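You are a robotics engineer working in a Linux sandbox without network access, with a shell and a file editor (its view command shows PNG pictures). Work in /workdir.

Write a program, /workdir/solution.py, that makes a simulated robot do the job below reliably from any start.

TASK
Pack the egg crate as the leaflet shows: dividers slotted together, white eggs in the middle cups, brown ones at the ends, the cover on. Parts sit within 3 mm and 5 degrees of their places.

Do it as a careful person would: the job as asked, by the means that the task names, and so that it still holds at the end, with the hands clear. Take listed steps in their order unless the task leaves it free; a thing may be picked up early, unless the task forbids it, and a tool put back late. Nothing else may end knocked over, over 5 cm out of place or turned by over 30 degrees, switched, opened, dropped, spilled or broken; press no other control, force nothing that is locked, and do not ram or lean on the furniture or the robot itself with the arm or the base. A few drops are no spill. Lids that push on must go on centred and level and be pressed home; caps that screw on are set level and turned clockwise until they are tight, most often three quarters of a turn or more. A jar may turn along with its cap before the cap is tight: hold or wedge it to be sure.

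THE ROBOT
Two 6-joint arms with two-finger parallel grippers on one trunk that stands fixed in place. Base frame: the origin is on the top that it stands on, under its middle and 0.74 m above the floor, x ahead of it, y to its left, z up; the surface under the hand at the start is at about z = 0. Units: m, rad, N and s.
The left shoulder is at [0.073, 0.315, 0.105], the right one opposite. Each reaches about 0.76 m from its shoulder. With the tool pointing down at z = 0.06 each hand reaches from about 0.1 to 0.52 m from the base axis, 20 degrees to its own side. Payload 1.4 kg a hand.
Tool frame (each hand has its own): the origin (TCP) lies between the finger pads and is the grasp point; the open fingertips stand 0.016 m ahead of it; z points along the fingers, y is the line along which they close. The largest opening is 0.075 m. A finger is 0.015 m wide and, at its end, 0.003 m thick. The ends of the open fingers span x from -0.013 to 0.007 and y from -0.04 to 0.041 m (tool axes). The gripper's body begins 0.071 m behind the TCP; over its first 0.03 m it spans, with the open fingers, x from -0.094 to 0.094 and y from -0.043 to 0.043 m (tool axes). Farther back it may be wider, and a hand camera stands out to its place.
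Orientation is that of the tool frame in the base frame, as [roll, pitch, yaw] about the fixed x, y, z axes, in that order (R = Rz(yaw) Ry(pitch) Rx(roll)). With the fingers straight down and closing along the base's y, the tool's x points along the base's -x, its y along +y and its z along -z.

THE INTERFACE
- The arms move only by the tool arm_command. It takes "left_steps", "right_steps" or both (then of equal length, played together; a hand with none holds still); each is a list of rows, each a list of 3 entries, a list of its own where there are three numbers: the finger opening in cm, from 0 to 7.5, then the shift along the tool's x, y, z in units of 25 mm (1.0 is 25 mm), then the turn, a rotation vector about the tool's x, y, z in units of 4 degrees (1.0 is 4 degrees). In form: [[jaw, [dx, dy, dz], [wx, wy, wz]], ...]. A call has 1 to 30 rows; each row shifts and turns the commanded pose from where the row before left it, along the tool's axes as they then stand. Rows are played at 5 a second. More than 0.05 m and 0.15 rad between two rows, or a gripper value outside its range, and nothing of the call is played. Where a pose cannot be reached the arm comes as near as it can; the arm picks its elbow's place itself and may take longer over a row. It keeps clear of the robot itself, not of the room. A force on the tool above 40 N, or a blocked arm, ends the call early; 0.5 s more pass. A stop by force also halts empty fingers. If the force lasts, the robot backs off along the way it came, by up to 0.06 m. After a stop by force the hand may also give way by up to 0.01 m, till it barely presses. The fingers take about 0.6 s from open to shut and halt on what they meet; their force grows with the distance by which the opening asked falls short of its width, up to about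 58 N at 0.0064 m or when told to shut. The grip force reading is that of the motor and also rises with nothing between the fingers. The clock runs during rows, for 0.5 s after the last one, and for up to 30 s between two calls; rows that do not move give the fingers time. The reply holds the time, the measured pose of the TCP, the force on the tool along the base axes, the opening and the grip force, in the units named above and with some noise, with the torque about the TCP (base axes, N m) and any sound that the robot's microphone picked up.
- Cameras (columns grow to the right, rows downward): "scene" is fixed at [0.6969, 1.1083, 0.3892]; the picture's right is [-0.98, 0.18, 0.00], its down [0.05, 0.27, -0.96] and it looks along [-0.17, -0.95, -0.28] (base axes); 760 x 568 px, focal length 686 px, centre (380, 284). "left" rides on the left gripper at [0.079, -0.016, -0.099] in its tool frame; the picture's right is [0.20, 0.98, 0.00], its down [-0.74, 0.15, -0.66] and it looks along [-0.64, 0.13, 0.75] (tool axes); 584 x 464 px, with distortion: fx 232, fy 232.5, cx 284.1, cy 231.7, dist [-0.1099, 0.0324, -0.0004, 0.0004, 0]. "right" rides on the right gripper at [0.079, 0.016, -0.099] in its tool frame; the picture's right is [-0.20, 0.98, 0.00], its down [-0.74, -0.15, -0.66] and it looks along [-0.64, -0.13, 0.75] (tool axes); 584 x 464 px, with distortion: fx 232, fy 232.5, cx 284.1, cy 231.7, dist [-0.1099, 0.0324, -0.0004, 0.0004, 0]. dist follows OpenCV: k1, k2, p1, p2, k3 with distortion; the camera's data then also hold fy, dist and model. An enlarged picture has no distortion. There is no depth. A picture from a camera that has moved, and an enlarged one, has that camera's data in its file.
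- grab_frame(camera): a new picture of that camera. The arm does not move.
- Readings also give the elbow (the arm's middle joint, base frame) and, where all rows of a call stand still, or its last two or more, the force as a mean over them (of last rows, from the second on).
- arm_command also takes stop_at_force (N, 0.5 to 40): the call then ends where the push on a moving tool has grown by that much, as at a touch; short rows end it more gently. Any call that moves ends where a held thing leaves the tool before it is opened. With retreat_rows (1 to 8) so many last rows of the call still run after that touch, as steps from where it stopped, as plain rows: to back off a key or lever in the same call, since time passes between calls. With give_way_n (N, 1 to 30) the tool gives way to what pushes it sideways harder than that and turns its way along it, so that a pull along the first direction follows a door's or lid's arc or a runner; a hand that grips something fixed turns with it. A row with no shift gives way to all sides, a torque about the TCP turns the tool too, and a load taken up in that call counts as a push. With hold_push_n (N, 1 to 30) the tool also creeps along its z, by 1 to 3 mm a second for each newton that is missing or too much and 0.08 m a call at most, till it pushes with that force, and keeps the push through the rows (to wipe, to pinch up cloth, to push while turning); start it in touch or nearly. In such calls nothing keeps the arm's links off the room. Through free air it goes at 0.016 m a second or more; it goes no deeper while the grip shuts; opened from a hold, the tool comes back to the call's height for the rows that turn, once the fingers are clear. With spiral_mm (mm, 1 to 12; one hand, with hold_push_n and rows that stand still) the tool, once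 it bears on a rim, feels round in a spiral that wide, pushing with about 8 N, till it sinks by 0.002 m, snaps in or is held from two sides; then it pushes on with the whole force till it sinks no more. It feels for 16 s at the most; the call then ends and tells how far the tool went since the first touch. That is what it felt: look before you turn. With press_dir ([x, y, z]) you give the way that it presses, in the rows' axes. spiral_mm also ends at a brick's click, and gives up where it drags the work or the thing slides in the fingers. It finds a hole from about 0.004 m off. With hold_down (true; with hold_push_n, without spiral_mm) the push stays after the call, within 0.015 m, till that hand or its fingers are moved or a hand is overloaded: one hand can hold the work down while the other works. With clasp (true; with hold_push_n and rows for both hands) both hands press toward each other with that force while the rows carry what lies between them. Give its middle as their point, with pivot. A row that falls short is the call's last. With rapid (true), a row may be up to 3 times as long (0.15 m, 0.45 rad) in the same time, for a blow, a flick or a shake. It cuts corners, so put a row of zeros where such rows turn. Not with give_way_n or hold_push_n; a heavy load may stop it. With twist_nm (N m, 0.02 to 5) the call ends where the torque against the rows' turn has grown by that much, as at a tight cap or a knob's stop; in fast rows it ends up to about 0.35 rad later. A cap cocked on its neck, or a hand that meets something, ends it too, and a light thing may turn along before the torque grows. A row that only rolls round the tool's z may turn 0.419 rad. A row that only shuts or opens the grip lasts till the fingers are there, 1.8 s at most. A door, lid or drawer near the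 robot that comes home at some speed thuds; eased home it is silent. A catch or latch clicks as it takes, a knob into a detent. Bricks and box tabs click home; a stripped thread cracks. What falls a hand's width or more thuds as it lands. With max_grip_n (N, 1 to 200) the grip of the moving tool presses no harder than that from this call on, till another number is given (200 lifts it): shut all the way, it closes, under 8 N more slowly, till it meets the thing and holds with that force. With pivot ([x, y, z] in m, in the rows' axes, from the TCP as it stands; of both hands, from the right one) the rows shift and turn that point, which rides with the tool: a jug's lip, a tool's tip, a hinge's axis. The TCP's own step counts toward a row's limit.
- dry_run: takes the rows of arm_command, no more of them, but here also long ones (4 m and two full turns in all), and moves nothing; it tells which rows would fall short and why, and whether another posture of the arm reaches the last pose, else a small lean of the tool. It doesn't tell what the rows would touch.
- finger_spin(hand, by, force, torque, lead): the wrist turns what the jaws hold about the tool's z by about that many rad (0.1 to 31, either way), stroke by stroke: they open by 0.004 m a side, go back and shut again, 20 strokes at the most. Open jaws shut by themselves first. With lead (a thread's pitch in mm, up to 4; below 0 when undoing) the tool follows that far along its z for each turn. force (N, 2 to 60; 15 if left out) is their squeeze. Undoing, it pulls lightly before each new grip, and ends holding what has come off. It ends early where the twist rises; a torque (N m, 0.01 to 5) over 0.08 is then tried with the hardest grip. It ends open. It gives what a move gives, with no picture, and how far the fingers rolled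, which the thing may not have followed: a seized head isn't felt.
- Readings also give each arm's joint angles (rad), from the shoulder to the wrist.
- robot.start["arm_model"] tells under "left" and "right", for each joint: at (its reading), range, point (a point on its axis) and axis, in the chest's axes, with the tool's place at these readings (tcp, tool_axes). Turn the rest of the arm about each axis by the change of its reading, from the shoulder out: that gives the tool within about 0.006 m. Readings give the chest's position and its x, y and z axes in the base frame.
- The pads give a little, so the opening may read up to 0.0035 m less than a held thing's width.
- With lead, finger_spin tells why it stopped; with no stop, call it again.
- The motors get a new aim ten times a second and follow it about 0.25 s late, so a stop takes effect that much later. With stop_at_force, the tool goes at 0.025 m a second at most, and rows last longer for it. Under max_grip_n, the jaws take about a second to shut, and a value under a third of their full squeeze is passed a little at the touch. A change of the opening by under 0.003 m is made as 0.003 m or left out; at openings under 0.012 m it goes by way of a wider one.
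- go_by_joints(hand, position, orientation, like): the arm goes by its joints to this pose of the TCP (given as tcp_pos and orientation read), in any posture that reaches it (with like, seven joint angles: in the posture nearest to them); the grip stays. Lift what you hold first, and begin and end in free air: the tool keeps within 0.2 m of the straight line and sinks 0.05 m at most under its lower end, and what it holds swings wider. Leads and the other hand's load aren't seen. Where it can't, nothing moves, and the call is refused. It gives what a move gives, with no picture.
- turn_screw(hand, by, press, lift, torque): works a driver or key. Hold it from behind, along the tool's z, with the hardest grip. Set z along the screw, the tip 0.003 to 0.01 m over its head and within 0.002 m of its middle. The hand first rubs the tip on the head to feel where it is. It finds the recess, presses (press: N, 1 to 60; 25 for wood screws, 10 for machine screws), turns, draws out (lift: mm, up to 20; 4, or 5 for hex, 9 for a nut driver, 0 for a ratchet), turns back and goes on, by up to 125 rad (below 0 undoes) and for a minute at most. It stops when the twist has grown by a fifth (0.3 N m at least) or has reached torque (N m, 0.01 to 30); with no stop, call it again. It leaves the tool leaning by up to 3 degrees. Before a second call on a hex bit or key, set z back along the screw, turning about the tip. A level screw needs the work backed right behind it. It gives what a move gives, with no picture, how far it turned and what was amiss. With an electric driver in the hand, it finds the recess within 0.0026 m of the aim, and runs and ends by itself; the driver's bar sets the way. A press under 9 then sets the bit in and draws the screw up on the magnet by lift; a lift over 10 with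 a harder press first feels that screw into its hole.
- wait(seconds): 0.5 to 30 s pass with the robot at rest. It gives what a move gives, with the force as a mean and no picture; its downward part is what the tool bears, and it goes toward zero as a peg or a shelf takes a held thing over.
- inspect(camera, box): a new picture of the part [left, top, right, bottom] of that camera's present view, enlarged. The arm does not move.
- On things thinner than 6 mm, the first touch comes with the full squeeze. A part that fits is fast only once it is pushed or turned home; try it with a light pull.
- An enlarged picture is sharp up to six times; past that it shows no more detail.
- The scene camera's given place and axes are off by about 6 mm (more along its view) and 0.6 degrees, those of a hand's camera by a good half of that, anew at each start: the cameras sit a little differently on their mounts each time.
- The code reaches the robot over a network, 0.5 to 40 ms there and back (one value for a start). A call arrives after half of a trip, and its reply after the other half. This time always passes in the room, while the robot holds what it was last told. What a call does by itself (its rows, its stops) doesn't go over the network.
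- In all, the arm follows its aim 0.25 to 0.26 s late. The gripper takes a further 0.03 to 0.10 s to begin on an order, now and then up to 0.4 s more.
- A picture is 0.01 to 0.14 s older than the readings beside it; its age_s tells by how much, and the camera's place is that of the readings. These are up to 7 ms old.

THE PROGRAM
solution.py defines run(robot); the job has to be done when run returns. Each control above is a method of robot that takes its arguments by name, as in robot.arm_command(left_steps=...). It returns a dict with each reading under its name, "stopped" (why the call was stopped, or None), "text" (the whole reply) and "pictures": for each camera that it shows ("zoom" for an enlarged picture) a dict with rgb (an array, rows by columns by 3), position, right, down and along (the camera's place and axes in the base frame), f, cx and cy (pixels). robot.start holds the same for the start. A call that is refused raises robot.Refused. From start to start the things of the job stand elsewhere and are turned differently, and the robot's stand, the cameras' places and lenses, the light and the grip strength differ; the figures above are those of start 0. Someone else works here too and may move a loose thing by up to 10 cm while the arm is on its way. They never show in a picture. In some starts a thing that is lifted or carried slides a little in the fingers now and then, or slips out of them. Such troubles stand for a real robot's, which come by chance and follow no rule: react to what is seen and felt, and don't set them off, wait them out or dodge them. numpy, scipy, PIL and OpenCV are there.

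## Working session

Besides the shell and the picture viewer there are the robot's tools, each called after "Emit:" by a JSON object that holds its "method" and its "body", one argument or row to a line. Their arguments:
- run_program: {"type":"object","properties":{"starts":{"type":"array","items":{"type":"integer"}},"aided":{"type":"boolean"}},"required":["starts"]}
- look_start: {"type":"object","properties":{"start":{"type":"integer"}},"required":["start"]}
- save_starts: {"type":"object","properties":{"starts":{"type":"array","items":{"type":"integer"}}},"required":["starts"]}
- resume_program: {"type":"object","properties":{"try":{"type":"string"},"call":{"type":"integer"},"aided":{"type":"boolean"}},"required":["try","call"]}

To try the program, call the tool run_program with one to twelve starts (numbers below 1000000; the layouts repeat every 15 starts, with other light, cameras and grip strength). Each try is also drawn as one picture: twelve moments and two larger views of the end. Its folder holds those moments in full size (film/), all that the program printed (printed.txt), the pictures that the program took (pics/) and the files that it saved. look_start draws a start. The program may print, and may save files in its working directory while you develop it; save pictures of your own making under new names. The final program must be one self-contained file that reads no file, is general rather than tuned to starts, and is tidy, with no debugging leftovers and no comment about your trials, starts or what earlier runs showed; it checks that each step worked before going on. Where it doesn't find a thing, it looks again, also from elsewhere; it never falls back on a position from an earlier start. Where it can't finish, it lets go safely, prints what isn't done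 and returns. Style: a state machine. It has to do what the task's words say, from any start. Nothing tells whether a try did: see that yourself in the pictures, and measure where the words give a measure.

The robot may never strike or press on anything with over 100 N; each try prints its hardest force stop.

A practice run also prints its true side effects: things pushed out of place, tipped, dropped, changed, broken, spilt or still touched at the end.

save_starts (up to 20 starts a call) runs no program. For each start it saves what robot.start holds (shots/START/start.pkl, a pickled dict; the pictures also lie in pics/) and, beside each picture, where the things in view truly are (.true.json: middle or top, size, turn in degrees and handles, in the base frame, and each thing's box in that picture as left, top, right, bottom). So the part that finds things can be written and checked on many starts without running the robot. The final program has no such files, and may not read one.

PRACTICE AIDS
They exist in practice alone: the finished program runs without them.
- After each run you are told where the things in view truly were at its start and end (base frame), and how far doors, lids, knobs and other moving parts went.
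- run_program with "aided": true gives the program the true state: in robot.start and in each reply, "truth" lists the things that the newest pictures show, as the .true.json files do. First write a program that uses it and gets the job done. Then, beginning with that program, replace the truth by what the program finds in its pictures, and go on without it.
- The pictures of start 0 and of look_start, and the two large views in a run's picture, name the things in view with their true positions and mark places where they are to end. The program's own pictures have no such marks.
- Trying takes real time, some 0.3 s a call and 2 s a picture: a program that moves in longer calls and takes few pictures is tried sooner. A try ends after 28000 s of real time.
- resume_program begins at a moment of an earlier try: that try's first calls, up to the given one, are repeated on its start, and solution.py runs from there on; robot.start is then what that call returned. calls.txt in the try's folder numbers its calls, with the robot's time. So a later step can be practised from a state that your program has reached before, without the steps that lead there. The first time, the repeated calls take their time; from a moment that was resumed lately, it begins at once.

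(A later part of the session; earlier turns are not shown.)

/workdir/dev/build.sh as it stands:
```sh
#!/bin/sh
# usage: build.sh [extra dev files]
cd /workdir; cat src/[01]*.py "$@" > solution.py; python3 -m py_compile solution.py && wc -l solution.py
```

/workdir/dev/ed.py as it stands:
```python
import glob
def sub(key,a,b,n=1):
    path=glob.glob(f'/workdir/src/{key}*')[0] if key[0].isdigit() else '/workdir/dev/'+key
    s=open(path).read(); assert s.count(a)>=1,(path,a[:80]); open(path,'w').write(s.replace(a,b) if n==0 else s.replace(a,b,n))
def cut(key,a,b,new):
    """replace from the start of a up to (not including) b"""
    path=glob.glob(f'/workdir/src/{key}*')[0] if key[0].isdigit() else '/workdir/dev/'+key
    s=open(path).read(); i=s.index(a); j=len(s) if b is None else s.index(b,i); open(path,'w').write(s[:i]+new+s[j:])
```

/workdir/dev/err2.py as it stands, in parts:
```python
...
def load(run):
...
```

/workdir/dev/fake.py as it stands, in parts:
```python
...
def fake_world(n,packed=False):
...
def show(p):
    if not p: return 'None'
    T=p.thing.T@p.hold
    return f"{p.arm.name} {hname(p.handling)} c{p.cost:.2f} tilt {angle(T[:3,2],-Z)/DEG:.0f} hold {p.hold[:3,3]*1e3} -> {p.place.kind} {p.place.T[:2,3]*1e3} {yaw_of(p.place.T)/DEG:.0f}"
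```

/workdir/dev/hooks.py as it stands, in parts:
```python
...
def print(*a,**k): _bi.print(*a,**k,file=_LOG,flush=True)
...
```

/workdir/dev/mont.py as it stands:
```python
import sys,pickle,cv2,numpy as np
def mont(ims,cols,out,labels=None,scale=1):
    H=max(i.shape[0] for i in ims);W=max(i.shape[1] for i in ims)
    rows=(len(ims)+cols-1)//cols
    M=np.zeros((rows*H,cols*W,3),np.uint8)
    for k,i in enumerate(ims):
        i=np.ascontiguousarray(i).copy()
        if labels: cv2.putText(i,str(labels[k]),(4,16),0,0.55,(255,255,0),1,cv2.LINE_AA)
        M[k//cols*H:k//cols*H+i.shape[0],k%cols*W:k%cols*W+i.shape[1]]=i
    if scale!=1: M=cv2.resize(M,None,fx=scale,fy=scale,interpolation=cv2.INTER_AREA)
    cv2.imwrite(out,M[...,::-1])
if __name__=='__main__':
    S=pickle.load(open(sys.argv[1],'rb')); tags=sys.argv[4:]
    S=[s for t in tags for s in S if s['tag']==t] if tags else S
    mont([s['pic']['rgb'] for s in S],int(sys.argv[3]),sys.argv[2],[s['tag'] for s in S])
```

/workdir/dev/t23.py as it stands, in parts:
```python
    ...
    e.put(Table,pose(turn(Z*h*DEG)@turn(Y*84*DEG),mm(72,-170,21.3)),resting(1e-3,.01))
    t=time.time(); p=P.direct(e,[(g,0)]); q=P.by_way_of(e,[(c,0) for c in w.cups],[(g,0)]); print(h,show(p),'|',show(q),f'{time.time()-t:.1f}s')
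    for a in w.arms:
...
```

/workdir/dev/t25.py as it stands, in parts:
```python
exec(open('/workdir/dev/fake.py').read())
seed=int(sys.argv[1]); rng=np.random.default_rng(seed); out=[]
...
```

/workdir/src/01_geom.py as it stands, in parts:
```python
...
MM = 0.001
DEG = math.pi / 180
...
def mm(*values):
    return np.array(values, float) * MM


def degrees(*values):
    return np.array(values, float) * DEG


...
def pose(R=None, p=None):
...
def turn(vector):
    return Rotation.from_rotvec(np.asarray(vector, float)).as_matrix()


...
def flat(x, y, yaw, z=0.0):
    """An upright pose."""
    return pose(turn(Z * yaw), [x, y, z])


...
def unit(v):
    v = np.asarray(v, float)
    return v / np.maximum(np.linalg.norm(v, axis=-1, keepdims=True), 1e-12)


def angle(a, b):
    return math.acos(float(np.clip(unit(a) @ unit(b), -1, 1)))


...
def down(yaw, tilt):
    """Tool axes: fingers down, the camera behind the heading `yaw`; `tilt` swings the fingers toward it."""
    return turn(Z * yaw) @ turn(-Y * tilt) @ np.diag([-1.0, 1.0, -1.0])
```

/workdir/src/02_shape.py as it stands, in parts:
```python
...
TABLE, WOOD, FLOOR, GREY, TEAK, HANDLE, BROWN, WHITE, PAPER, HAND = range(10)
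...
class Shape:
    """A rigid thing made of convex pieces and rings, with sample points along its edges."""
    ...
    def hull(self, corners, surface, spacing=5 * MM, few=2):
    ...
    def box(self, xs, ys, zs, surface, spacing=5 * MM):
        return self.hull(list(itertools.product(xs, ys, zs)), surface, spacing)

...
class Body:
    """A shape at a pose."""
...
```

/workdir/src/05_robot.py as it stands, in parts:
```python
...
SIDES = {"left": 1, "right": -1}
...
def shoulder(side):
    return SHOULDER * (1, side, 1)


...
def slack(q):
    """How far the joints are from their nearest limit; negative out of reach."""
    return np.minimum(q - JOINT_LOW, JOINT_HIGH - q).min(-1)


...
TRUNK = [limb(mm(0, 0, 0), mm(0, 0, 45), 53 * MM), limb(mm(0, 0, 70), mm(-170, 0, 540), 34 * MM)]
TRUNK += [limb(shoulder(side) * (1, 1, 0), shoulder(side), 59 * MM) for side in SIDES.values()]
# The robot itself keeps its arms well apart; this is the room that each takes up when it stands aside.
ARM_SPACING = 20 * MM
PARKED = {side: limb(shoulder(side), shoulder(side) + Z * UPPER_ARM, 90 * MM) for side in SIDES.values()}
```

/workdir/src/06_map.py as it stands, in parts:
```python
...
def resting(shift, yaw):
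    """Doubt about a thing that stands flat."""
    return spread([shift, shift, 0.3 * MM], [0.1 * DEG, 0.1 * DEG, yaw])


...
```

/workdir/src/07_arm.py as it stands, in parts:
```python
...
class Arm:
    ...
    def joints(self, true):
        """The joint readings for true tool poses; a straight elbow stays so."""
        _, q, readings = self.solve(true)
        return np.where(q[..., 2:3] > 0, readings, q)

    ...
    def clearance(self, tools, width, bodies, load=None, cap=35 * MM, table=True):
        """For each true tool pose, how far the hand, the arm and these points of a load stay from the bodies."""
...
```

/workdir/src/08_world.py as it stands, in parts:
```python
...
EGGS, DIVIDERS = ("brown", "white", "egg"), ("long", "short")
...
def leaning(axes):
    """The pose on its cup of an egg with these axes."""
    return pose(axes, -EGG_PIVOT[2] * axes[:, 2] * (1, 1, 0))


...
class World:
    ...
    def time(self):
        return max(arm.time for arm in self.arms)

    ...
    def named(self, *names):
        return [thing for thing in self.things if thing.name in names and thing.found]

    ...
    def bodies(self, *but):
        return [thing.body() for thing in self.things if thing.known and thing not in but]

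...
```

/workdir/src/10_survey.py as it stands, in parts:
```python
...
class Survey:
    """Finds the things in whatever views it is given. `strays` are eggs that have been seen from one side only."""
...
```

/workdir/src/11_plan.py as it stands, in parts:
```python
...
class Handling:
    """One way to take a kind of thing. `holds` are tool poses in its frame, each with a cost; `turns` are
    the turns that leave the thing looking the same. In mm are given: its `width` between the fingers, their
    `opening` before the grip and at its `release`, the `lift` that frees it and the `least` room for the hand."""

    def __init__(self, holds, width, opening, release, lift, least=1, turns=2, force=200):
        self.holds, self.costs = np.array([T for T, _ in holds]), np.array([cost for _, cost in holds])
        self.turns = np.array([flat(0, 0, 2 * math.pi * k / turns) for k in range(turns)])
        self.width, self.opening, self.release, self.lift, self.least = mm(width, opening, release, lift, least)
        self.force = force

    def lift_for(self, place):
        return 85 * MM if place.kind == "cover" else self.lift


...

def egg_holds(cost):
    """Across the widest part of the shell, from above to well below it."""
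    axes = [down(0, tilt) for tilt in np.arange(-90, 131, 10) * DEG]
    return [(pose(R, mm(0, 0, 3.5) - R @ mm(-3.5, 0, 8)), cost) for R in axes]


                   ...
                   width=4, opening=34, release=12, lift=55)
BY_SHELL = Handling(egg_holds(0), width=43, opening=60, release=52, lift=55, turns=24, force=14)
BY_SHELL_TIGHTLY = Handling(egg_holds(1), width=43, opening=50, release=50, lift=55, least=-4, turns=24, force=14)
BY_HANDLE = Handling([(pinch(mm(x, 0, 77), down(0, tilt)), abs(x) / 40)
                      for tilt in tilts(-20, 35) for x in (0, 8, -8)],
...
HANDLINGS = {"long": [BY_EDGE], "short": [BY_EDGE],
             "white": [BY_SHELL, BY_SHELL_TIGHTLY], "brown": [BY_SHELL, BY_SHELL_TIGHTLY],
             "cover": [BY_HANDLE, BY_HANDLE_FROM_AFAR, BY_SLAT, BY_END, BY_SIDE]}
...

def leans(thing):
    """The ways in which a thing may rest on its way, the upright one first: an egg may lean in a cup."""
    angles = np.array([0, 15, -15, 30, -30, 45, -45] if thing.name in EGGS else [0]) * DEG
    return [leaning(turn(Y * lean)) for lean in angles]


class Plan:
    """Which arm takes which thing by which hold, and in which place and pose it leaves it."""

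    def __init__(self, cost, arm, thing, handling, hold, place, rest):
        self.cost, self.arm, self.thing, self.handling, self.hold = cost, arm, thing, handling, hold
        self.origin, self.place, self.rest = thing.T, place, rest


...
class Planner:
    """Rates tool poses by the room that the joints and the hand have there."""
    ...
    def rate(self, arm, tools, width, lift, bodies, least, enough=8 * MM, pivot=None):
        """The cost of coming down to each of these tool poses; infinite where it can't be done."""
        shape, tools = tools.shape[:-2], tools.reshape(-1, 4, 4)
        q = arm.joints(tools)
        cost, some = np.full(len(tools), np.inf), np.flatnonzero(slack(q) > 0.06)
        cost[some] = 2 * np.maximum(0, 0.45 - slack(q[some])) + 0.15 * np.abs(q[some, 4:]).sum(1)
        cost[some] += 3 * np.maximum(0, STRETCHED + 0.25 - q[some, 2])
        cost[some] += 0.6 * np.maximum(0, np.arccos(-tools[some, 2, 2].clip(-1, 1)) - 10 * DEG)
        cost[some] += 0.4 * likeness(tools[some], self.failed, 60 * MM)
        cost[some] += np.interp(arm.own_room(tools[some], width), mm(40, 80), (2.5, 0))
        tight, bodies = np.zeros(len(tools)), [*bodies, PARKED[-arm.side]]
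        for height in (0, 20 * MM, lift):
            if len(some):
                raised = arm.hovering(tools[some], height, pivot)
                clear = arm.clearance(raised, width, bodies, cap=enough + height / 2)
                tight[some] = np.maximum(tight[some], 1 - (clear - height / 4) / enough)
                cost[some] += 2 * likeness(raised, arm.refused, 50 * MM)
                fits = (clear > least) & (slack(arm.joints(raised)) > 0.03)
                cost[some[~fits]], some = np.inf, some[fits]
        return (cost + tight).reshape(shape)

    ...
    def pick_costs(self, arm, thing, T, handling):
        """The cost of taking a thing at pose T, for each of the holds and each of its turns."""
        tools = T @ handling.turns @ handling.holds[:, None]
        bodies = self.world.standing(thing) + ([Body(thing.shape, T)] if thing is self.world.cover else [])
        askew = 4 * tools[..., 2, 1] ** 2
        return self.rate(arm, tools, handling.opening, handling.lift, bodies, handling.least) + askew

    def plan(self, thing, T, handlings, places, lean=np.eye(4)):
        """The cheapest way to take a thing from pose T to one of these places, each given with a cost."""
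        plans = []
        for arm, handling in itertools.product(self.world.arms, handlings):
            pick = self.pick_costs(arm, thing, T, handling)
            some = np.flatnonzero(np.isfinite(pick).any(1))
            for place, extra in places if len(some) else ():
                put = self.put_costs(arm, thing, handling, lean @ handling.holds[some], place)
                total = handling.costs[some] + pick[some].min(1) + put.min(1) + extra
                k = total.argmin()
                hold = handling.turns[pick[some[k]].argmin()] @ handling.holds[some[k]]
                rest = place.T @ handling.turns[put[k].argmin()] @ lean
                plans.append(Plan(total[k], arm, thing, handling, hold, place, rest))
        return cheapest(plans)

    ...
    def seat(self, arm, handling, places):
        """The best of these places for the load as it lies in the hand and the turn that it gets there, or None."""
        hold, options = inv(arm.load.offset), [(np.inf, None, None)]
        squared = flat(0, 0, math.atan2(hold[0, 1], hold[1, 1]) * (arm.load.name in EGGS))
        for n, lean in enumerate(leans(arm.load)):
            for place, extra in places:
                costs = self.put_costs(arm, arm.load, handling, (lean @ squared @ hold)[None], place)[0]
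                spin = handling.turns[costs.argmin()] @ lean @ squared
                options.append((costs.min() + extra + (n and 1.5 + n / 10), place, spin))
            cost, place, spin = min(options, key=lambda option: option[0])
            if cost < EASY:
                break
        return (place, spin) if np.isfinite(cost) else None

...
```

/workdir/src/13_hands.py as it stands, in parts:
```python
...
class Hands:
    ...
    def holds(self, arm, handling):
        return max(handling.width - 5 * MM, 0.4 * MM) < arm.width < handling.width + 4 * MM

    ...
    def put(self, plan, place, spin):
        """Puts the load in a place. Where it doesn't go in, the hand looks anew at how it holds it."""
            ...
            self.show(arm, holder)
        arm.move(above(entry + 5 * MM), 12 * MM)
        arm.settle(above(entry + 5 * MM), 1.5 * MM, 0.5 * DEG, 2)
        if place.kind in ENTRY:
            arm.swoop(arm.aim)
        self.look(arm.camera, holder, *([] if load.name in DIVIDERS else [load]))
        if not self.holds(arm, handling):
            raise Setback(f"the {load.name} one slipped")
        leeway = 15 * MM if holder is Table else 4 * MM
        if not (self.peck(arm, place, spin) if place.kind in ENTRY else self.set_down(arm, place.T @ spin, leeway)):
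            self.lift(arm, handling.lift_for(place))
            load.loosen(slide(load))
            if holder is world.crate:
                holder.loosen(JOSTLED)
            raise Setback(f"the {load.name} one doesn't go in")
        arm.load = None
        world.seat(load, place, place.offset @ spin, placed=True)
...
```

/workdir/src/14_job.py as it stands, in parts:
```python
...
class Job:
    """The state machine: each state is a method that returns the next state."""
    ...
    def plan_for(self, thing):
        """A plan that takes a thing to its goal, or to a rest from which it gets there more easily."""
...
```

```bash
cd /workdir && python3 - <<'E'
exec(open('/workdir/dev/ed.py').read())
sub('05','''# The robot itself keeps its arms well apart;''','''# The robot keeps its hands out of this room over the plate that each arm stands on.
PLINTH = Shape().box(mm(-44, 44), mm(-109, 109), mm(0, 52), HAND, 0)
PLINTHS = [Body(PLINTH, pose(p=shoulder(side) * (1, 1, 0))) for side in SIDES.values()]
# The robot itself keeps its arms well apart;''')
sub('11','''    the turns that leave the thing looking the same. In mm are given: its `width` between the fingers, their
    `opening` before the grip and at its `release`, the `lift` that frees it and the `least` room for the hand."""

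    def __init__(self, holds, width, opening, release, lift, least=1, turns=2, force=200):''','''    the turns that leave the thing looking the same, and `leans` the angles in degrees at which it may be set down.
    In mm are given: its `width` between the fingers, their `opening` before the grip and at its `release`,
    the `lift` that frees it and the `least` room for the hand."""

    def __init__(self, holds, width, opening, release, lift, least=1, turns=2, leans=(0,), force=200):''')
sub('11',"        self.force = force\n","        self.leans, self.force = leans, force\n")
sub('11','''def egg_holds(cost):
    """Across the widest part of the shell, from above to well below it."""
    axes = [down(0, tilt) for tilt in np.arange(-90, 131, 10) * DEG]
    return [(pose(R, mm(0, 0, 3.5) - R @ mm(-3.5, 0, 8)), cost) for R in axes]
''','''def cradle(point, R):
    """The tool pose with these axes that has this point between the middles of its pads."""
    return pose(R, point - R @ mm(-3.5, 0, 8))


def egg_holds(cost):
    """Across the widest part of the shell, from above to well below it."""
    return [(cradle(mm(0, 0, 3.5), down(0, tilt)), cost) for tilt in np.arange(-90, 131, 10) * DEG]
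''')
sub('11','''BY_SHELL = Handling(egg_holds(0), width=43, opening=60, release=52, lift=55, turns=24, force=14)
BY_SHELL_TIGHTLY = Handling(egg_holds(1), width=43, opening=50, release=50, lift=55, least=-4, turns=24, force=14)
''','''EGG_WAYS = dict(lift=55, turns=24, force=14)
CUP_LEANS = (0, 15, -15, 30, -30, 45, -45)
BY_SHELL = Handling(egg_holds(0), width=43, opening=60, release=52, leans=CUP_LEANS, **EGG_WAYS)
BY_SHELL_TIGHTLY = Handling(egg_holds(1), width=43, opening=50, release=50, least=-4, leans=CUP_LEANS, **EGG_WAYS)
BY_TIPS = Handling([(cradle(np.zeros(3), np.column_stack([Y, s * Z, s * X])), 2) for s in (1, -1)],
                   width=57, opening=72, release=68, leans=(84, -84), **EGG_WAYS)
''')
sub('11','''             "white": [BY_SHELL, BY_SHELL_TIGHTLY], "brown": [BY_SHELL, BY_SHELL_TIGHTLY],''','''             "white": [BY_SHELL, BY_SHELL_TIGHTLY, BY_TIPS], "brown": [BY_SHELL, BY_SHELL_TIGHTLY, BY_TIPS],''')
cut('11','def leans(thing):','class Plan:','''def leant(lean):
    """The pose on its place of a thing that leans by so many degrees."""
    return leaning(turn(Y * lean * DEG))


''')
sub('11',"[*bodies, PARKED[-arm.side]]","[*bodies, *PLINTHS, PARKED[-arm.side]]")
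sub('11','''        plans = []
        for lean in leans(thing):
            left = rests
            while plan := self.plan(thing, thing.T, HANDLINGS[thing.name], left, lean):''','''        plans, handlings = [], HANDLINGS[thing.name]
        for lean in dict.fromkeys(lean for handling in handlings for lean in handling.leans):
            able, left = [handling for handling in handlings if lean in handling.leans], rests
            while plan := self.plan(thing, thing.T, able, left, leant(lean)):''')
sub('11','''        squared = flat(0, 0, math.atan2(hold[0, 1], hold[1, 1]) * (arm.load.name in EGGS))
        for n, lean in enumerate(leans(arm.load)):''','''        across = hold[:2, 0 if handling is BY_TIPS else 1]
        squared = flat(0, 0, math.atan2(*across) * (arm.load.name in EGGS))
        for n, lean in enumerate(map(leant, handling.leans)):''')
sub('13',"leeway = 15 * MM if holder is Table else 4 * MM","leeway = 15 * MM if holder is Table else 8 * MM")
E
sh dev/build.sh dev/hooks.py; awk 'length>120' src/*.py; cat dev/lib.py; cat > dev/t27.py <<'E'
exec(open('/workdir/dev/fake.py').read())
w=fake_world(4,2); J=Job.__new__(Job); J.world=w; J.planner=P=Planner(w); J.survey=Survey(w)
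e=w.named('brown')[0]
for xy in ((82,-173),(60,-165),(135,-260),(128,-215),(60,175)):
  for h in (-170,-87,45,10):
    e.put(Table,pose(turn(Z*h*DEG)@turn(Y*84*DEG),mm(*xy,21.3)),resting(1e-3,.01))
    t=time.time(); p=J.plan_for(e); builtins.print(xy,h,show(p),f'{time.time()-t:.1f}s',flush=True)
E
sed -i '1a import builtins' dev/t27.py; cd /tmp && time python3 /workdir/dev/t27.py
```

```text
2693 solution.py
import glob,pickle,json,sys,time
for _f in sorted(glob.glob('/workdir/src/[01]*.py')):
    exec(compile(open(_f).read(),_f,'exec'))
sys.path.insert(0,'/workdir/dev')
from mont import mont
np.set_printoptions(precision=3,suppress=True,linewidth=170)
def load_shots(run): return {s['tag']:s for s in pickle.load(open(glob.glob(f'/workdir/runs/{run:03d}_*/shots.pkl')[0],'rb'))}
def draw(view,bodies,k=1,others=(),crop=None,found=True):
    im=cv2.resize(view.rgb,None,fx=k,fy=k,interpolation=cv2.INTER_CUBIC) if k!=1 else view.rgb.copy()
    for b in bodies:
        e=Edges(view,b,[o for o in list(bodies)+list(others) if o is not b])
        if not len(e): continue
        px=view.project(apply(b.T,e.points)); f,m=e.search(b.T,1.5,0.6)
        for p,q,mm in zip(px,f,m):
            ok=mm>0.4 and np.linalg.norm(p-q)<1.05
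            c=(p+0.5)*k-0.5
            cv2.circle(im,(int(c[0]*16),int(c[1]*16)),14,(0,255,0) if ok else (255,0,0),-1,cv2.LINE_AA,4)
    if crop: im=im[crop[1]*k:crop[3]*k,crop[0]*k:crop[2]*k]
    return im
def truth_T(th,z=0): return flat(th['centre'][0],th['centre'][1],th['yaw']*DEG,z)
def fmt(d): return f'{np.round(d[:3]*1e3,1)}mm {np.round(d[3:]/DEG,2)}deg'
def calibrate(make,par,items,prior,fixed=(),rounds=4,others=lambda it:(),verbose=True):
    """items: list of dict(view,T). Bundle-adjust shape parameters."""
    names=[k for k in par if k not in fixed]
    for rnd in range(rounds):
        sh=make(**par); shs=[make(**{**par,k:par[k]+0.002}) for k in names]
        n=len(names); H=np.eye(n)/3**2; g=np.zeros(n)
        for it in items:
            v=it['view']
            f=fit_pose([v],Body(sh,it['T']),prior,others(it),reaches=(4,2,1.5) if rnd<2 else (2,1.5)); it['T']=T=f.T; it['fit']=f
            e=Edges(v,Body(sh,T),others(it)); reach=[5,3,2,1.5,1.5,1.5,1.5,1.5][rnd]
            px,m=e.search(T,reach,0.6); miss,J=e.linearised(T,px)
            eye=apply(inv(T),v.eye); p0=v.project(apply(T,e.points))
            Js=np.column_stack([((v.project(apply(T,s.edges(eye)[0][e.index]))-p0)*e.across).sum(1)/0.002 if len(s.edges(eye)[0])==len(sh.edges(eye)[0]) else np.zeros(len(e)) for s in shs])
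            w=m/(1+(miss/(0.5*reach))**2)**2/0.6**2
            A=J.T@(J*w[:,None])+prior; B=J.T@(Js*w[:,None]); C=Js.T@(Js*w[:,None])
            H+=C-B.T@np.linalg.solve(A,B); g+=Js.T@(w*miss)-B.T@np.linalg.solve(A,J.T@(w*miss))
        d=np.linalg.solve(H,g); sd=np.sqrt(np.diag(np.linalg.inv(H)))
        for k,x in zip(names,d): par[k]+=x
    if verbose:
        print({k:f'{par[k]:.2f}±{s:.2f}' for k,s in zip(names,sd)})
        print([f"{it['fit'].support:.2f}/{it['fit'].misfit:.2f}" for it in items])
    return par
def load_pic(path):
    d=json.load(open(path[:-4]+'.json')); d={k:(np.array(v) if isinstance(v,list) else v) for k,v in d.items()}
    d['rgb']=cv2.imread(path)[...,::-1].copy(); return d
def reading(r,h): return pose(Rotation.from_euler('xyz',r[h+'_orientation']).as_matrix(),r[h+'_tcp_pos'])
def load_start(s):
    d=pickle.load(open(f'/workdir/shots/{s}/start.pkl','rb'))
    d['truth']=json.load(open(f'/workdir/shots/{s}/pics/000_scene.true.json'))['things']; return d
def render(view,bodies,step=2):
    u,v=np.meshgrid(np.arange(0,view.width,step),np.arange(0,view.height,step)); px=np.c_[u.ravel(),v.ravel()]
    d,n,s,i=cast_all(bodies,view.eye,view.rays(px))
    return i.reshape(u.shape),n.reshape(u.shape+(3,))
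def outline(view,bodies,im=None):
    i,n=render(view,bodies,1); im=view.rgb.copy() if im is None else im
    e=np.zeros(i.shape,bool); e[1:]|=i[1:]!=i[:-1]; e[:,1:]|=i[:,1:]!=i[:,:-1]
    im[e]=(0,255,0); return im
import types as _ty
_m=_ty.ModuleType('sol'); sys.modules['sol']=_m
for _c in (Shape,EggShape,Group,Body): setattr(_m,_c.__name__,_c)
def load_cases(run,start=None):
    C=[]
    for f in sorted(glob.glob(f'/workdir/runs/{run:03d}_start{"*" if start is None else start}/cases.pkl')):
        views={}
        for c in pickle.load(open(f,'rb')): c['run']=f.split('/')[-2]; C.append(c)
    return C
def case_view(c):
    v=View(c['pic']); v.T=c['VT']; return v
(82, -173) -170 None 1.0s
(82, -173) -87 right BY_SHELL_TIGHTLY c10.47 tilt 31 hold [-6.928  4.     7.   ] -> egg [155.846 -40.154] -135 1.9s
(82, -173) 45 left BY_SHELL_TIGHTLY c6.43 tilt 51 hold [-2.131 -1.231 11.878] -> brown [385.661 312.869] -112 3.8s
(82, -173) 10 None 1.0s
(60, -165) -170 left BY_SHELL_TIGHTLY c6.96 tilt 30 hold [-7.349 -4.243  1.442] -> egg [211.  15.] -135 2.8s
(60, -165) -87 right BY_SHELL_TIGHTLY c11.16 tilt 45 hold [-5.657  5.657  7.   ] -> egg [155.846 -40.154] -135 1.3s
(60, -165) 45 right BY_SHELL_TIGHTLY c5.12 tilt 14 hold [-8.715  0.     2.947] -> egg [155.846 -40.154] -135 5.8s
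(60, -165) 10 left BY_SHELL_TIGHTLY c5.33 tilt 37 hold [-8.093  2.168  5.961] -> brown [385.661 312.869] -112 6.6s
(135, -260) -170 right BY_SHELL_TIGHTLY c8.97 tilt 31 hold [-6.928 -4.     7.   ] -> egg [155.846 -40.154] -135 1.9s
(135, -260) -87 right BY_SHELL_TIGHTLY c10.91 tilt 30 hold [-6.297  3.635  8.336] -> egg [155.846 -40.154] -135 2.3s
(135, -260) 45 right BY_SHELL c6.61 tilt 24 hold [-8.678  0.     4.469] -> egg [155.846 -40.154] -135 4.5s
(135, -260) 10 right BY_SHELL c5.71 tilt 28 hold [-8.383  2.246  4.469] -> egg [155.846 -40.154] -135 2.9s
(128, -215) -170 right BY_SHELL c6.87 tilt 6 hold [-8.  0.  7.] -> egg [155.846 -40.154] -135 3.3s
(128, -215) -87 right BY_TIPS c8.80 tilt 31 hold [-8.678  0.969  0.   ] -> egg [155.846 -40.154] -135 1.7s
(128, -215) 45 left BY_SHELL_TIGHTLY c4.87 tilt 44 hold [-2.461  0.    11.878] -> brown [385.661 312.869] -112 5.0s
(128, -215) 10 right BY_SHELL c4.41 tilt 24 hold [-8.678  0.     4.469] -> egg [155.846 -40.154] -135 6.2s
(60, 175) -170 None 0.9s
(60, 175) -87 left BY_SHELL c5.79 tilt 14 hold [-8.715  0.     2.947] -> egg [266.154  70.154] -135 3.3s
(60, 175) 45 None 1.1s
(60, 175) 10 None 1.1s
real	0m59.254s
user	0m58.875s
sys	0m0.102s
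```

```bash
cd /workdir && cat > dev/t28.py <<'E'
exec(open('/workdir/dev/fake.py').read())
w=fake_world(4,2); P=Planner(w)
e=w.named('brown')[0]
for xy,h in (((82,-173),-170),((82,-173),10),((60,175),10),((60,175),45)):
    e.put(Table,pose(turn(Z*h*DEG)@turn(Y*84*DEG),mm(*xy,21.3)),resting(1e-3,.01))
    print(xy,h)
    for a in w.arms:
        H=BY_TIPS; tools=(e.T@H.turns@H.holds[:,None]).reshape(-1,4,4); c=P.pick_costs(a,e,e.T,H).ravel()
        q=a.joints(tools)
        for k in np.flatnonzero((tools[:,2,2]<-0.5)&(slack(q)>-0.1)):
            T=tools[k:k+1]
            cl=[a.clearance(T,H.opening,b,table=False)[0]*1e3 for b in (PLINTHS,TRUNK,w.bodies(e),[PARKED[-a.side]])]
            print(f'   {a.name} tilt {angle(T[0,:3,2],-Z)/DEG:.0f} z {T[0,:3,2]} x {T[0,:3,0]} slack {slack(q[k]):.2f} c {c[k]:.1f}',np.round(cl),q[k].round(2))
E
cd /tmp && python3 /workdir/dev/t28.py
```

```text
(82, -173) -170
   left tilt 16 z [-0.054 -0.272 -0.961] x [-0.194  0.947 -0.257] slack 0.60 c inf [ -4.  -2.  35. -38.] [-1.48  0.72  0.96  0.93 -0.1  -0.12]
   left tilt 31 z [-0.002 -0.508 -0.861] x [-0.202  0.844 -0.497] slack 1.01 c inf [  0. -11.  34.  -6.] [-1.49  0.48  1.41  0.46 -0.06 -0.15]
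   left tilt 45 z [ 0.05  -0.709 -0.703] x [-0.196  0.684 -0.703] slack 0.99 c inf [  3. -32.  20.  17.] [-1.51  0.33  1.76 -0.   -0.01 -0.17]
   right tilt 6 z [-0.103 -0.018 -0.995] x [ 0.174 -0.985  0.   ] slack 0.52 c inf [  2. -16.  35.  35.] [ 1.37 -0.31  2.23  1.01  0.12 -0.38]
   right tilt 16 z [-0.054 -0.272 -0.961] x [ 0.194 -0.947  0.257] slack 0.42 c inf [ 1.  6. 33. 35.] [ 1.45 -0.03  2.09  1.12  0.04 -0.31]
   right tilt 31 z [-0.002 -0.508 -0.861] x [ 0.202 -0.844  0.497] slack 0.29 c inf [-0. -9. 12. 35.] [ 1.51  0.23  1.95  1.25 -0.01 -0.27]
   right tilt 45 z [ 0.05  -0.709 -0.703] x [ 0.196 -0.684  0.703] slack 0.15 c inf [ -0. -36.   3.  35.] [ 1.55  0.49  1.82  1.38 -0.05 -0.22]
   right tilt 45 z [-0.196  0.684 -0.703] x [ 0.05  -0.709 -0.703] slack 0.23 c inf [-25. -43.  35.  35.] [ 0.58 -1.03  2.58  1.05  0.76 -1.  ]
   right tilt 31 z [-0.176  0.477 -0.861] x [ 0.099 -0.862 -0.497] slack 0.32 c inf [ -7. -41.  35.  35.] [ 1.   -0.88  2.49  0.94  0.43 -0.64]
   right tilt 16 z [-0.144  0.237 -0.961] x [ 0.141 -0.956 -0.257] slack 0.45 c inf [ -3. -38.  35.  35.] [ 1.24 -0.6   2.37  0.94  0.23 -0.47]
   right tilt 45 z [-0.196  0.684 -0.703] x [-0.05   0.709  0.703] slack 0.10 c inf [-26. -50.  35.  35.] [-0.34 -0.42  2.72  1.15  0.61  0.93]
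   right tilt 31 z [-0.176  0.477 -0.861] x [-0.099  0.862  0.497] slack 0.18 c inf [-21. -52.  35.  35.] [ 0.16 -0.85  2.63  1.24  0.52  1.55]
   right tilt 16 z [-0.144  0.237 -0.961] x [-0.141  0.956  0.257] slack -0.07 c inf [-15. -43.  35.  35.] [ 0.71 -0.87  2.53  1.2   0.29  2.13]
(82, -173) 10
   left tilt 45 z [ 0.196 -0.684 -0.703] x [-0.05   0.709 -0.703] slack 0.91 c inf [  3. -36.  18.  18.] [-1.59  0.35  1.72  0.04  0.2  -0.08]
   left tilt 31 z [ 0.176 -0.477 -0.861] x [-0.099  0.862 -0.497] slack 0.92 c inf [ -3. -13.  35.  -8.] [-1.58  0.5   1.36  0.51  0.16 -0.12]
   left tilt 16 z [ 0.144 -0.237 -0.961] x [-0.141  0.956 -0.257] slack 0.55 c inf [-10.  -3.  35. -39.] [-1.56  0.75  0.9   0.98  0.12 -0.14]
   right tilt 31 z [ 0.002  0.508 -0.861] x [-0.202  0.844  0.497] slack 0.15 c inf [-25. -48.  35.  35.] [ 0.14 -1.19  2.67  1.35  0.53  1.53]
   right tilt 45 z [-0.05   0.709 -0.703] x [-0.196  0.684  0.703] slack 0.05 c inf [-25. -51.  35.  35.] [-0.56 -0.54  2.76  1.23  0.6   0.63]
   right tilt 45 z [ 0.196 -0.684 -0.703] x [ 0.05  -0.709  0.703] slack 0.17 c inf [ -0. -42.   5.  35.] [ 1.62  0.47  1.83  1.36 -0.15 -0.03]
   right tilt 31 z [ 0.176 -0.477 -0.861] x [ 0.099 -0.862  0.497] slack 0.31 c inf [ -0. -21.  19.  35.] [ 1.62  0.21  1.97  1.22 -0.14 -0.07]
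   right tilt 16 z [ 0.144 -0.237 -0.961] x [ 0.141 -0.956  0.257] slack 0.45 c inf [ 1. -2. 35. 35.] [ 1.61 -0.07  2.12  1.09 -0.12 -0.11]
   right tilt 6 z [ 0.103  0.018 -0.995] x [ 0.174 -0.985  0.   ] slack 0.55 c inf [ -1. -23.  35.  35.] [ 1.58 -0.38  2.27  0.98 -0.08 -0.17]
   right tilt 16 z [ 0.054  0.272 -0.961] x [ 0.194 -0.947 -0.257] slack 0.40 c inf [ -8. -52.  35.  35.] [ 1.52 -0.71  2.41  0.91 -0.02 -0.24]
   right tilt 31 z [ 0.002  0.508 -0.861] x [ 0.202 -0.844 -0.497] slack 0.28 c inf [-13. -50.  35.  35.] [ 1.37 -1.09  2.54  0.91  0.12 -0.37]
   right tilt 45 z [-0.05   0.709 -0.703] x [ 0.196 -0.684 -0.703] slack 0.11 c inf [-20. -45.  35.  35.] [ 0.91 -1.43  2.63  1.04  0.51 -0.7 ]
(60, 175) 10
   left tilt 6 z [ 0.103  0.018 -0.995] x [-0.174  0.985  0.   ] slack 0.53 c inf [ -0. -19.  35.  35.] [-1.63 -0.34  2.24  1.01  0.08 -0.23]
   left tilt 16 z [ 0.054  0.272 -0.961] x [-0.194  0.947  0.257] slack 0.42 c inf [-1.  5. 35. 35.] [-1.57 -0.05  2.1   1.12  0.04 -0.19]
   left tilt 31 z [ 0.002  0.508 -0.861] x [-0.202  0.844  0.497] slack 0.29 c inf [-2. -3. 19. 35.] [-1.54  0.23  1.96  1.24  0.   -0.16]
   left tilt 45 z [-0.05   0.709 -0.703] x [-0.196  0.684  0.703] slack 0.15 c inf [-2. -4. -3. 35.] [-1.51  0.48  1.82  1.38 -0.02 -0.14]
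   left tilt 45 z [ 0.196 -0.684 -0.703] x [-0.05   0.709 -0.703] slack 0.20 c inf [-23. -35.  35.  35.] [-2.3  -1.3   2.61  1.07  0.63 -0.7 ]
   left tilt 31 z [ 0.176 -0.477 -0.861] x [-0.099  0.862 -0.497] slack 0.30 c inf [ -8. -31.  35.  35.] [-1.89 -1.    2.51  0.94  0.3  -0.4 ]
   left tilt 16 z [ 0.144 -0.237 -0.961] x [-0.141  0.956 -0.257] slack 0.43 c inf [ -5. -28.  35.  35.] [-1.71 -0.66  2.39  0.94  0.16 -0.29]
   left tilt 45 z [ 0.196 -0.684 -0.703] x [ 0.05  -0.709  0.703] slack -0.07 c inf [-26. -54.  35.  35.] [ 2.57 -0.51  2.76  1.28  0.5   0.7 ]
   right tilt 16 z [ 0.054  0.272 -0.961] x [ 0.194 -0.947 -0.257] slack 0.61 c inf [ -6.   0.  35. -40.] [ 1.6   0.72  0.96  0.93 -0.05 -0.16]
   right tilt 31 z [ 0.002  0.508 -0.861] x [ 0.202 -0.844 -0.497] slack 0.91 c inf [-2.  4. 29. -6.] [ 1.59  0.48  1.4   0.46  0.01 -0.18]
   right tilt 45 z [-0.05   0.709 -0.703] x [ 0.196 -0.684 -0.703] slack 0.93 c inf [ 1. -0. -6. 20.] [ 1.57  0.34  1.75  0.    0.07 -0.19]
(60, 175) 45
   left tilt 6 z [ 0.074  0.074 -0.995] x [-0.707  0.707  0.   ] slack 0.49 c inf [-19.  23.  35.  35.] [-1.47 -0.33  2.24  1.05  0.06 -0.68]
   left tilt 16 z [-0.112  0.254 -0.961] x [-0.702  0.664  0.257] slack 0.42 c inf [-19.  35.  33.  35.] [-1.32 -0.08  2.13  1.12 -0.06 -0.54]
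   left tilt 31 z [-0.29   0.418 -0.861] x [-0.649  0.575  0.497] slack 0.32 c inf [-20.  35.  15.  35.] [-1.23  0.18  2.02  1.22 -0.15 -0.43]
   left tilt 45 z [-0.448  0.552 -0.703] x [-0.552  0.448  0.703] slack 0.20 c inf [-20.  35.   0.  35.] [-1.17  0.44  1.91  1.33 -0.21 -0.34]
   left tilt 45 z [ 0.552 -0.448 -0.703] x [-0.448  0.552 -0.703] slack 0.09 c inf [-23. -20.  35.  35.] [-2.41 -0.59  2.46  1.16  0.77 -1.64]
   left tilt 31 z [ 0.418 -0.29  -0.861] x [-0.575  0.649 -0.497] slack 0.40 c inf [-22. -12.  35.  35.] [-2.01 -0.67  2.41  1.04  0.51 -1.18]
   left tilt 16 z [ 0.254 -0.112 -0.961] x [-0.664  0.702 -0.257] slack 0.48 c inf [-19.   5.  35.  35.] [-1.69 -0.55  2.34  1.01  0.25 -0.88]
   left tilt 16 z [ 0.254 -0.112 -0.961] x [ 0.664 -0.702  0.257] slack 0.19 c inf [-22. -24.  35.  35.] [-2.31 -0.62  2.45  1.14  0.25  1.62]
   left tilt 6 z [ 0.074  0.074 -0.995] x [ 0.707 -0.707  0.   ] slack 0.05 c inf [-21. -25.  35.  35.] [-1.92 -0.57  2.37  1.19  0.03  2.01]
   right tilt 6 z [ 0.074  0.074 -0.995] x [ 0.707 -0.707  0.   ] slack 0.23 c inf [-21. -25.  35. -52.] [ 1.65  0.94  0.56  1.31 -0.06 -0.71]
   right tilt 16 z [-0.112  0.254 -0.961] x [ 0.702 -0.664 -0.257] slack 0.62 c inf [-20. -16.  35. -44.] [ 1.59  0.68  1.01  0.92  0.13 -0.76]
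   right tilt 31 z [-0.29   0.418 -0.861] x [ 0.649 -0.575 -0.497] slack 0.94 c inf [-18.  -0.  27. -29.] [ 1.51  0.52  1.33  0.59  0.34 -0.79]
   right tilt 45 z [-0.448  0.552 -0.703] x [ 0.552 -0.448 -0.703] slack 0.97 c inf [-17.  25.  -8.  -4.] [ 1.43  0.43  1.58  0.26  0.56 -0.78]
```

```bash
cd /workdir && python3 - <<'E'
exec(open('/workdir/dev/ed.py').read())
sub('05','''PLINTH = Shape().box(mm(-44, 44), mm(-109, 109), mm(0, 52), HAND, 0)
''','''PLINTH = Shape().hull([unit(way) * 54 * MM + Y * end for way in itertools.product((-1, 0, 1), repeat=3) if any(way)
                       for end in mm(-56, 56)], HAND, 0)
''')
sub('11',"width=57, opening=72, release=68, leans=(84, -84), **EGG_WAYS)","width=57, opening=70, release=68, least=-3, leans=(84, -84), **EGG_WAYS)")
E
cd /tmp && time python3 /workdir/dev/t27.py; cd /workdir; awk 'length>120' src/*.py
```

```text
(82, -173) -170 left BY_SHELL_TIGHTLY c6.27 tilt 30 hold [-7.349 -4.243  1.442] -> egg [211.  15.] -135 6.1s
(82, -173) -87 right BY_SHELL_TIGHTLY c9.67 tilt 31 hold [-6.928  4.     7.   ] -> egg [211.    125.309] -135 1.9s
(82, -173) 45 right BY_SHELL c3.56 tilt 20 hold [-8.418  2.256  2.947] -> egg [155.846 -40.154] -135 7.5s
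(82, -173) 10 left BY_SHELL c3.85 tilt 37 hold [-8.093  2.168  5.961] -> brown [385.661 312.869] -112 9.8s
(60, -165) -170 right BY_SHELL_TIGHTLY c5.14 tilt 28 hold [-8.383 -2.246  4.469] -> egg [155.846 -40.154] -135 5.9s
(60, -165) -87 right BY_SHELL_TIGHTLY c11.10 tilt 45 hold [-5.657  5.657  7.   ] -> egg [211.    125.309] -135 1.4s
(60, -165) 45 right BY_SHELL c2.68 tilt 14 hold [-8.715  0.     2.947] -> egg [155.846 -40.154] -135 8.5s
(60, -165) 10 left BY_SHELL c3.83 tilt 37 hold [-8.093  2.168  5.961] -> brown [385.661 312.869] -112 10.6s
(135, -260) -170 right BY_SHELL_TIGHTLY c8.91 tilt 31 hold [-6.928 -4.     7.   ] -> egg [211.    125.309] -135 1.9s
(135, -260) -87 right BY_TIPS c10.60 tilt 16 hold [-8.633 -1.31   0.   ] -> egg [155.846 -40.154] -135 2.2s
(135, -260) 45 right BY_SHELL c6.33 tilt 44 hold [-7.823  0.     7.379] -> egg [155.846 -40.154] -135 4.8s
(135, -260) 10 right BY_SHELL c5.71 tilt 28 hold [-8.383  2.246  4.469] -> egg [155.846 -40.154] -135 2.8s
(128, -215) -170 right BY_SHELL c6.40 tilt 16 hold [-7.727 -2.071  7.   ] -> egg [211.    125.309] -135 3.3s
(128, -215) -87 right BY_SHELL_TIGHTLY c7.71 tilt 31 hold [-6.928  4.     7.   ] -> egg [211.    125.309] -135 2.6s
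(128, -215) 45 left BY_SHELL c3.94 tilt 44 hold [-2.461  0.    11.878] -> brown [385.661 312.869] -112 6.7s
(128, -215) 10 right BY_SHELL c4.17 tilt 28 hold [-8.383  2.246  4.469] -> egg [155.846 -40.154] -135 6.3s
(60, 175) -170 left BY_SHELL_TIGHTLY c4.91 tilt 37 hold [-8.093  2.168  5.961] -> brown [385.661 312.869] -112 6.3s
(60, 175) -87 left BY_SHELL c5.79 tilt 14 hold [-8.715  0.     2.947] -> egg [266.154  70.154] -135 3.3s
(60, 175) 45 left BY_SHELL_TIGHTLY c6.57 tilt 30 hold [-6.297 -3.635  8.336] -> egg [211.    125.309] -135 4.8s
(60, 175) 10 left BY_SHELL_TIGHTLY c5.61 tilt 43 hold [-7.256 -4.189  5.961] -> brown [385.661 312.869] -112 6.3s
real	1m43.597s
user	2m3.340s
sys	0m0.214s
```

```bash
cd /workdir && cat dev/exp21.py; head -c 3500 runs/065_*/printed.txt; head -c 3000 runs/065_*/log.txt; grep -n -i "refus\|would meet\|barred\|PLAN\|Setback" runs/064_*/log.txt | cut -c1-220 | head -40
```

```text
import re
def _body(robot):
    w=World(robot); arm=w.arms[0]; arm.jaw=0.0
    arm.play([arm.aim,arm.aim,arm.aim])
    q0=inverse_kinematics(arm.read,arm.side)
    for y in (-150,-170,-185,-200,-215,-230,-245):
        row=[]
        for x in (30,60,80,95,110,125,140):
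            R=down(-math.pi/2,50*DEG)
            Ts=[pose(R,mm(x,y,z)-R[:,2]*TIP) for z in np.arange(115,-1,-5)]
            q=inverse_kinematics(shifted(Ts[0],mm(0,60,40)),1)
            aims=list(forward_kinematics(np.linspace(q0,q,7)[1:],1)[0])+Ts
            text=robot.dry_run(**arm.rows(aims))['text']
            m=re.search(r'\(row (\d+): ([^;]*);',text)
            row.append('-' if not m else f"{115-5*(int(m[1])-7)}{'' if 'meet' in m[2] else '?'}")
        _bi.print(y,row)
run=dev_run(_body)
-150 ['115', '80', '35', '-', '-', '-', '-']
-170 ['115', '80', '35', '-', '-', '-', '-']
-185 ['115', '50', '45', '-', '-', '-', '-']
-200 ['115', '60', '60', '50', '-', '-', '-']
-215 ['60', '60', '60', '60', '5', '-', '-']
-230 ['55', '60', '60', '60', '20', '-', '-']
-245 ['55', '100', '115', '105', '40', '-', '-']
      l 3r at [191.59 625.1  112.65] lag (-0.2 -0.1 0.0 | 0.00 0.00 0.00) F[0.5 0.3 0.4] w0.0
   !! left hand would fall short row 7, 8, 9, 10, 11, 12, 13, 14, 15, 16, 17, 18, 19, 20, 21, 22, 23, 24, 25, 26, 27, 28, 29, 30 (row 7: the arm would meet the robot's body; short by 0.027 m and 0.0 rad; no clear posture reaches the last pose from here; it does with the tool turned by [0.0, 0.332, -0.401] rad about the base axes)
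   !! left hand would fall short row 14, 15, 16, 17, 18, 19, 20, 21, 22, 23, 24, 25, 26, 27, 28, 29, 30 (row 14: the arm would meet the robot's body; short by 0.004 m and 0.0 rad; no clear posture reaches the last pose from here; it does with the tool turned by [0.0, 0.175, -0.192] rad about the base axes)
   !! left hand would fall short row 23, 24, 25, 26, 27, 28, 29, 30 (row 23: the arm would meet the robot's body; short by 0.006 m and 0.0 rad; another posture of the arm reaches the last pose)
   !! left hand would fall short row 7, 8, 9, 10, 11, 12, 13, 14, 15, 16, 17, 18, 19, 20, 21, 22, 23, 24, 25, 26, 27, 28, 29, 30 (row 7: the arm would meet the robot's body; short by 0.043 m and 0.0 rad; no clear posture reaches the last pose from here; it does with the tool turned by [0.0, 0.332, -0.401] rad about the base axes)
   !! left hand would fall short row 14, 15, 16, 17, 18, 19, 20, 21, 22, 23, 24, 25, 26, 27, 28, 29, 30 (row 14: the arm would meet the robot's body; short by 0.004 m and 0.0 rad; no clear posture reaches the last pose from here; it does with the tool turned by [0.0, 0.175, -0.192] rad about the base axes)
   !! left hand would fall short row 23, 24, 25, 26, 27, 28, 29, 30 (row 23: the arm would meet the robot's body; short by 0.006 m and 0.0 rad; another posture of the arm reaches the last pose)
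   !! left hand would fall short row 7, 8, 9, 10, 11, 12, 13, 14, 15, 16, 17, 18, 19, 20, 21, 22, 23, 24, 25, 26, 27, 28, 29, 30 (row 7: the arm would meet the robot's body; short by 0.05 m and 0.0 rad; no clear posture reaches the last pose from here; it does with the tool turned by [-0.192, 0.122, -0.14] rad about the base axes)
   !! left hand would fall short row 20, 21, 22, 23, 24, 25, 26, 27, 28, 29, 30 (row 20: the arm would meet the robot's body; short by 0.006 m and 0.0 rad; no clear posture reaches the last pose from here; it does with the tool turned by [0.0, 0.175, -0.192] rad about the base axes)
   !! left hand would fall short row 21, 22, 23, 24, 25, 26, 27, 28, 29, 30 (row 21: the arm would meet the robot's body; short by 0.005 m and 0.0 rad; another posture of the arm reaches the last pose)
   !! left hand would fall short row 7, 8, 9, 10, 11, 12, 13, 14, 15, 16, 17, 18, 19, 20, 21, 22, 23, 24, 25, 26, 27, 28, 29, 30 (row 7: the arm would meet the robot's body; short by 0.056 m and 0.0 rad; no clear posture reaches the last pose from here)
   !! left hand would fall short row 18, 19, 20, 21, 22, 23, 24, 25, 26, 27, 28, 29, 30 (row 18: the arm would meet the robot's body; short by 0.003 m and 0.0 rad; n90:   PLAN right brown at [  69.24 -170.44   21.13] BY_SHELL cost 4.55 tilt 35 -> brown [385.95 179.46  40.39]
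94:Setback: the right arm finds no free way.
97:   PLAN right brown at [  72.74 -168.85   20.9 ] BY_SHELL cost 5.06 tilt 22 -> egg [145.96 -39.    38.48]
101:Setback: the right arm finds no free way.
104:   PLAN right brown at [  72.75 -168.86   20.89] BY_SHELL cost 5.72 tilt 17 -> egg [201.41 126.36  38.56]
110:   !! right hand would fall short row 2, 3 (row 2: the arm would meet the robot's body; short by 0.01 m and 0.0 rad; no clear posture reaches the last pose from here)
111:Setback: the right arm finds no free way.
114:   PLAN left brown at [  71.92 -171.22   20.16] BY_SHELL cost 5.99 tilt 17 -> egg [256.52  71.08  38.71]
120:   !! left hand would fall short row 3 (row 3: the arm would meet the robot's body; short by 0.022 m and 0.0 rad; no clear posture reaches the last pose from here)
121:Setback: the left arm finds no free way.
124:   PLAN left brown at [  71.84 -170.77   20.26] BY_SHELL cost 6.48 tilt 22 -> egg [201.39 126.51  38.6 ]
130:   !! left hand would fall short row 3 (row 3: the arm would meet the robot's body; short by 0.023 m and 0.0 rad; no clear posture reaches the last pose from here)
131:Setback: the left arm finds no free way.
134:   PLAN right brown at [  71.87 -170.74   20.29] BY_SHELL cost 6.57 tilt 17 -> egg [201.19  16.19  38.63]
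140:   !! right hand would fall short row 2, 3 (row 2: the arm would meet the robot's body; short by 0.009 m and 0.0 rad; no clear posture reaches the last pose from here)
141:Setback: the right arm finds no free way.
144:   PLAN right brown at [  72.06 -171.11   20.2 ] BY_SHELL cost 6.66 tilt 35 -> brown [385.85 179.43  40.4 ]
150:   !! right hand would fall short row 2, 3 (row 2: the arm would meet the robot's body; short by 0.017 m and 0.0 rad; no clear posture reaches the last pose from here)
151:Setback: the right arm finds no free way.
154:   PLAN left brown at [  72.12 -170.75   20.29] BY_SHELL_TIGHTLY cost 6.79 tilt 31 -> egg [146.15 -38.75  38.57]
158:Setback: the left arm finds no free way.
161:   PLAN right brown at [  72.12 -170.76   20.3 ] BY_SHELL_TIGHTLY cost 6.84 tilt 38 -> egg [146.16 -38.75  38.57]
165:Setback: the right arm finds no free way.
168:   PLAN right brown at [  72.12 -170.76   20.3 ] BY_SHELL cost 7.19 tilt 15 -> egg [146.16 -38.74  38.57]
172:Setback: the right arm finds no free way.
175:   PLAN left brown at [  72.12 -170.76   20.3 ] BY_SHELL_TIGHTLY cost 7.08 tilt 32 -> egg [201.56 126.63  38.61]
181:   !! left hand would fall short row 3 (row 3: the arm would meet the robot's body; short by 0.013 m and 0.0 rad; no clear posture reaches the last pose from here)
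182:Setback: the left arm finds no free way.
185:   PLAN right brown at [  72.12 -170.76   20.3 ] BY_SHELL cost 7.37 tilt 5 -> egg [146.16 -38.74  38.57]
189:Setback: the right arm finds no free way.
192:   PLAN left brown at [  72.12 -170.76   20.3 ] BY_SHELL_TIGHTLY cost 7.21 tilt 22 -> egg [256.63  71.4   38.71]
196:Setback: the left arm finds no free way.
199:   PLAN left brown at [  72.12 -170.76   20.3 ] BY_SHELL_TIGHTLY cost 7.64 tilt 38 -> egg [201.57 126.64  38.61]
203:Setback: the left arm finds no free way.
206:   PLAN right brown at [  72.12 -170.76   20.29] BY_SHELL_TIGHTLY cost 7.68 tilt 45 -> egg [201.4   16.33  38.64]
210:Setback: the right arm finds no free way.
213:   PLAN right brown at [  72.12 -170.76   20.3 ] BY_SHELL cost 7.74 tilt 6 -> egg [146.16 -38.74  38.57]
217:Setback: the right arm finds no free way.
220:   PLAN right brown at [  72.12 -170.76   20.29] BY_SHELL_TIGHTLY cost 8.06 tilt 34 -> egg [146.16 -38.74  38.57]
224:Setback: the right arm finds no free way.
```

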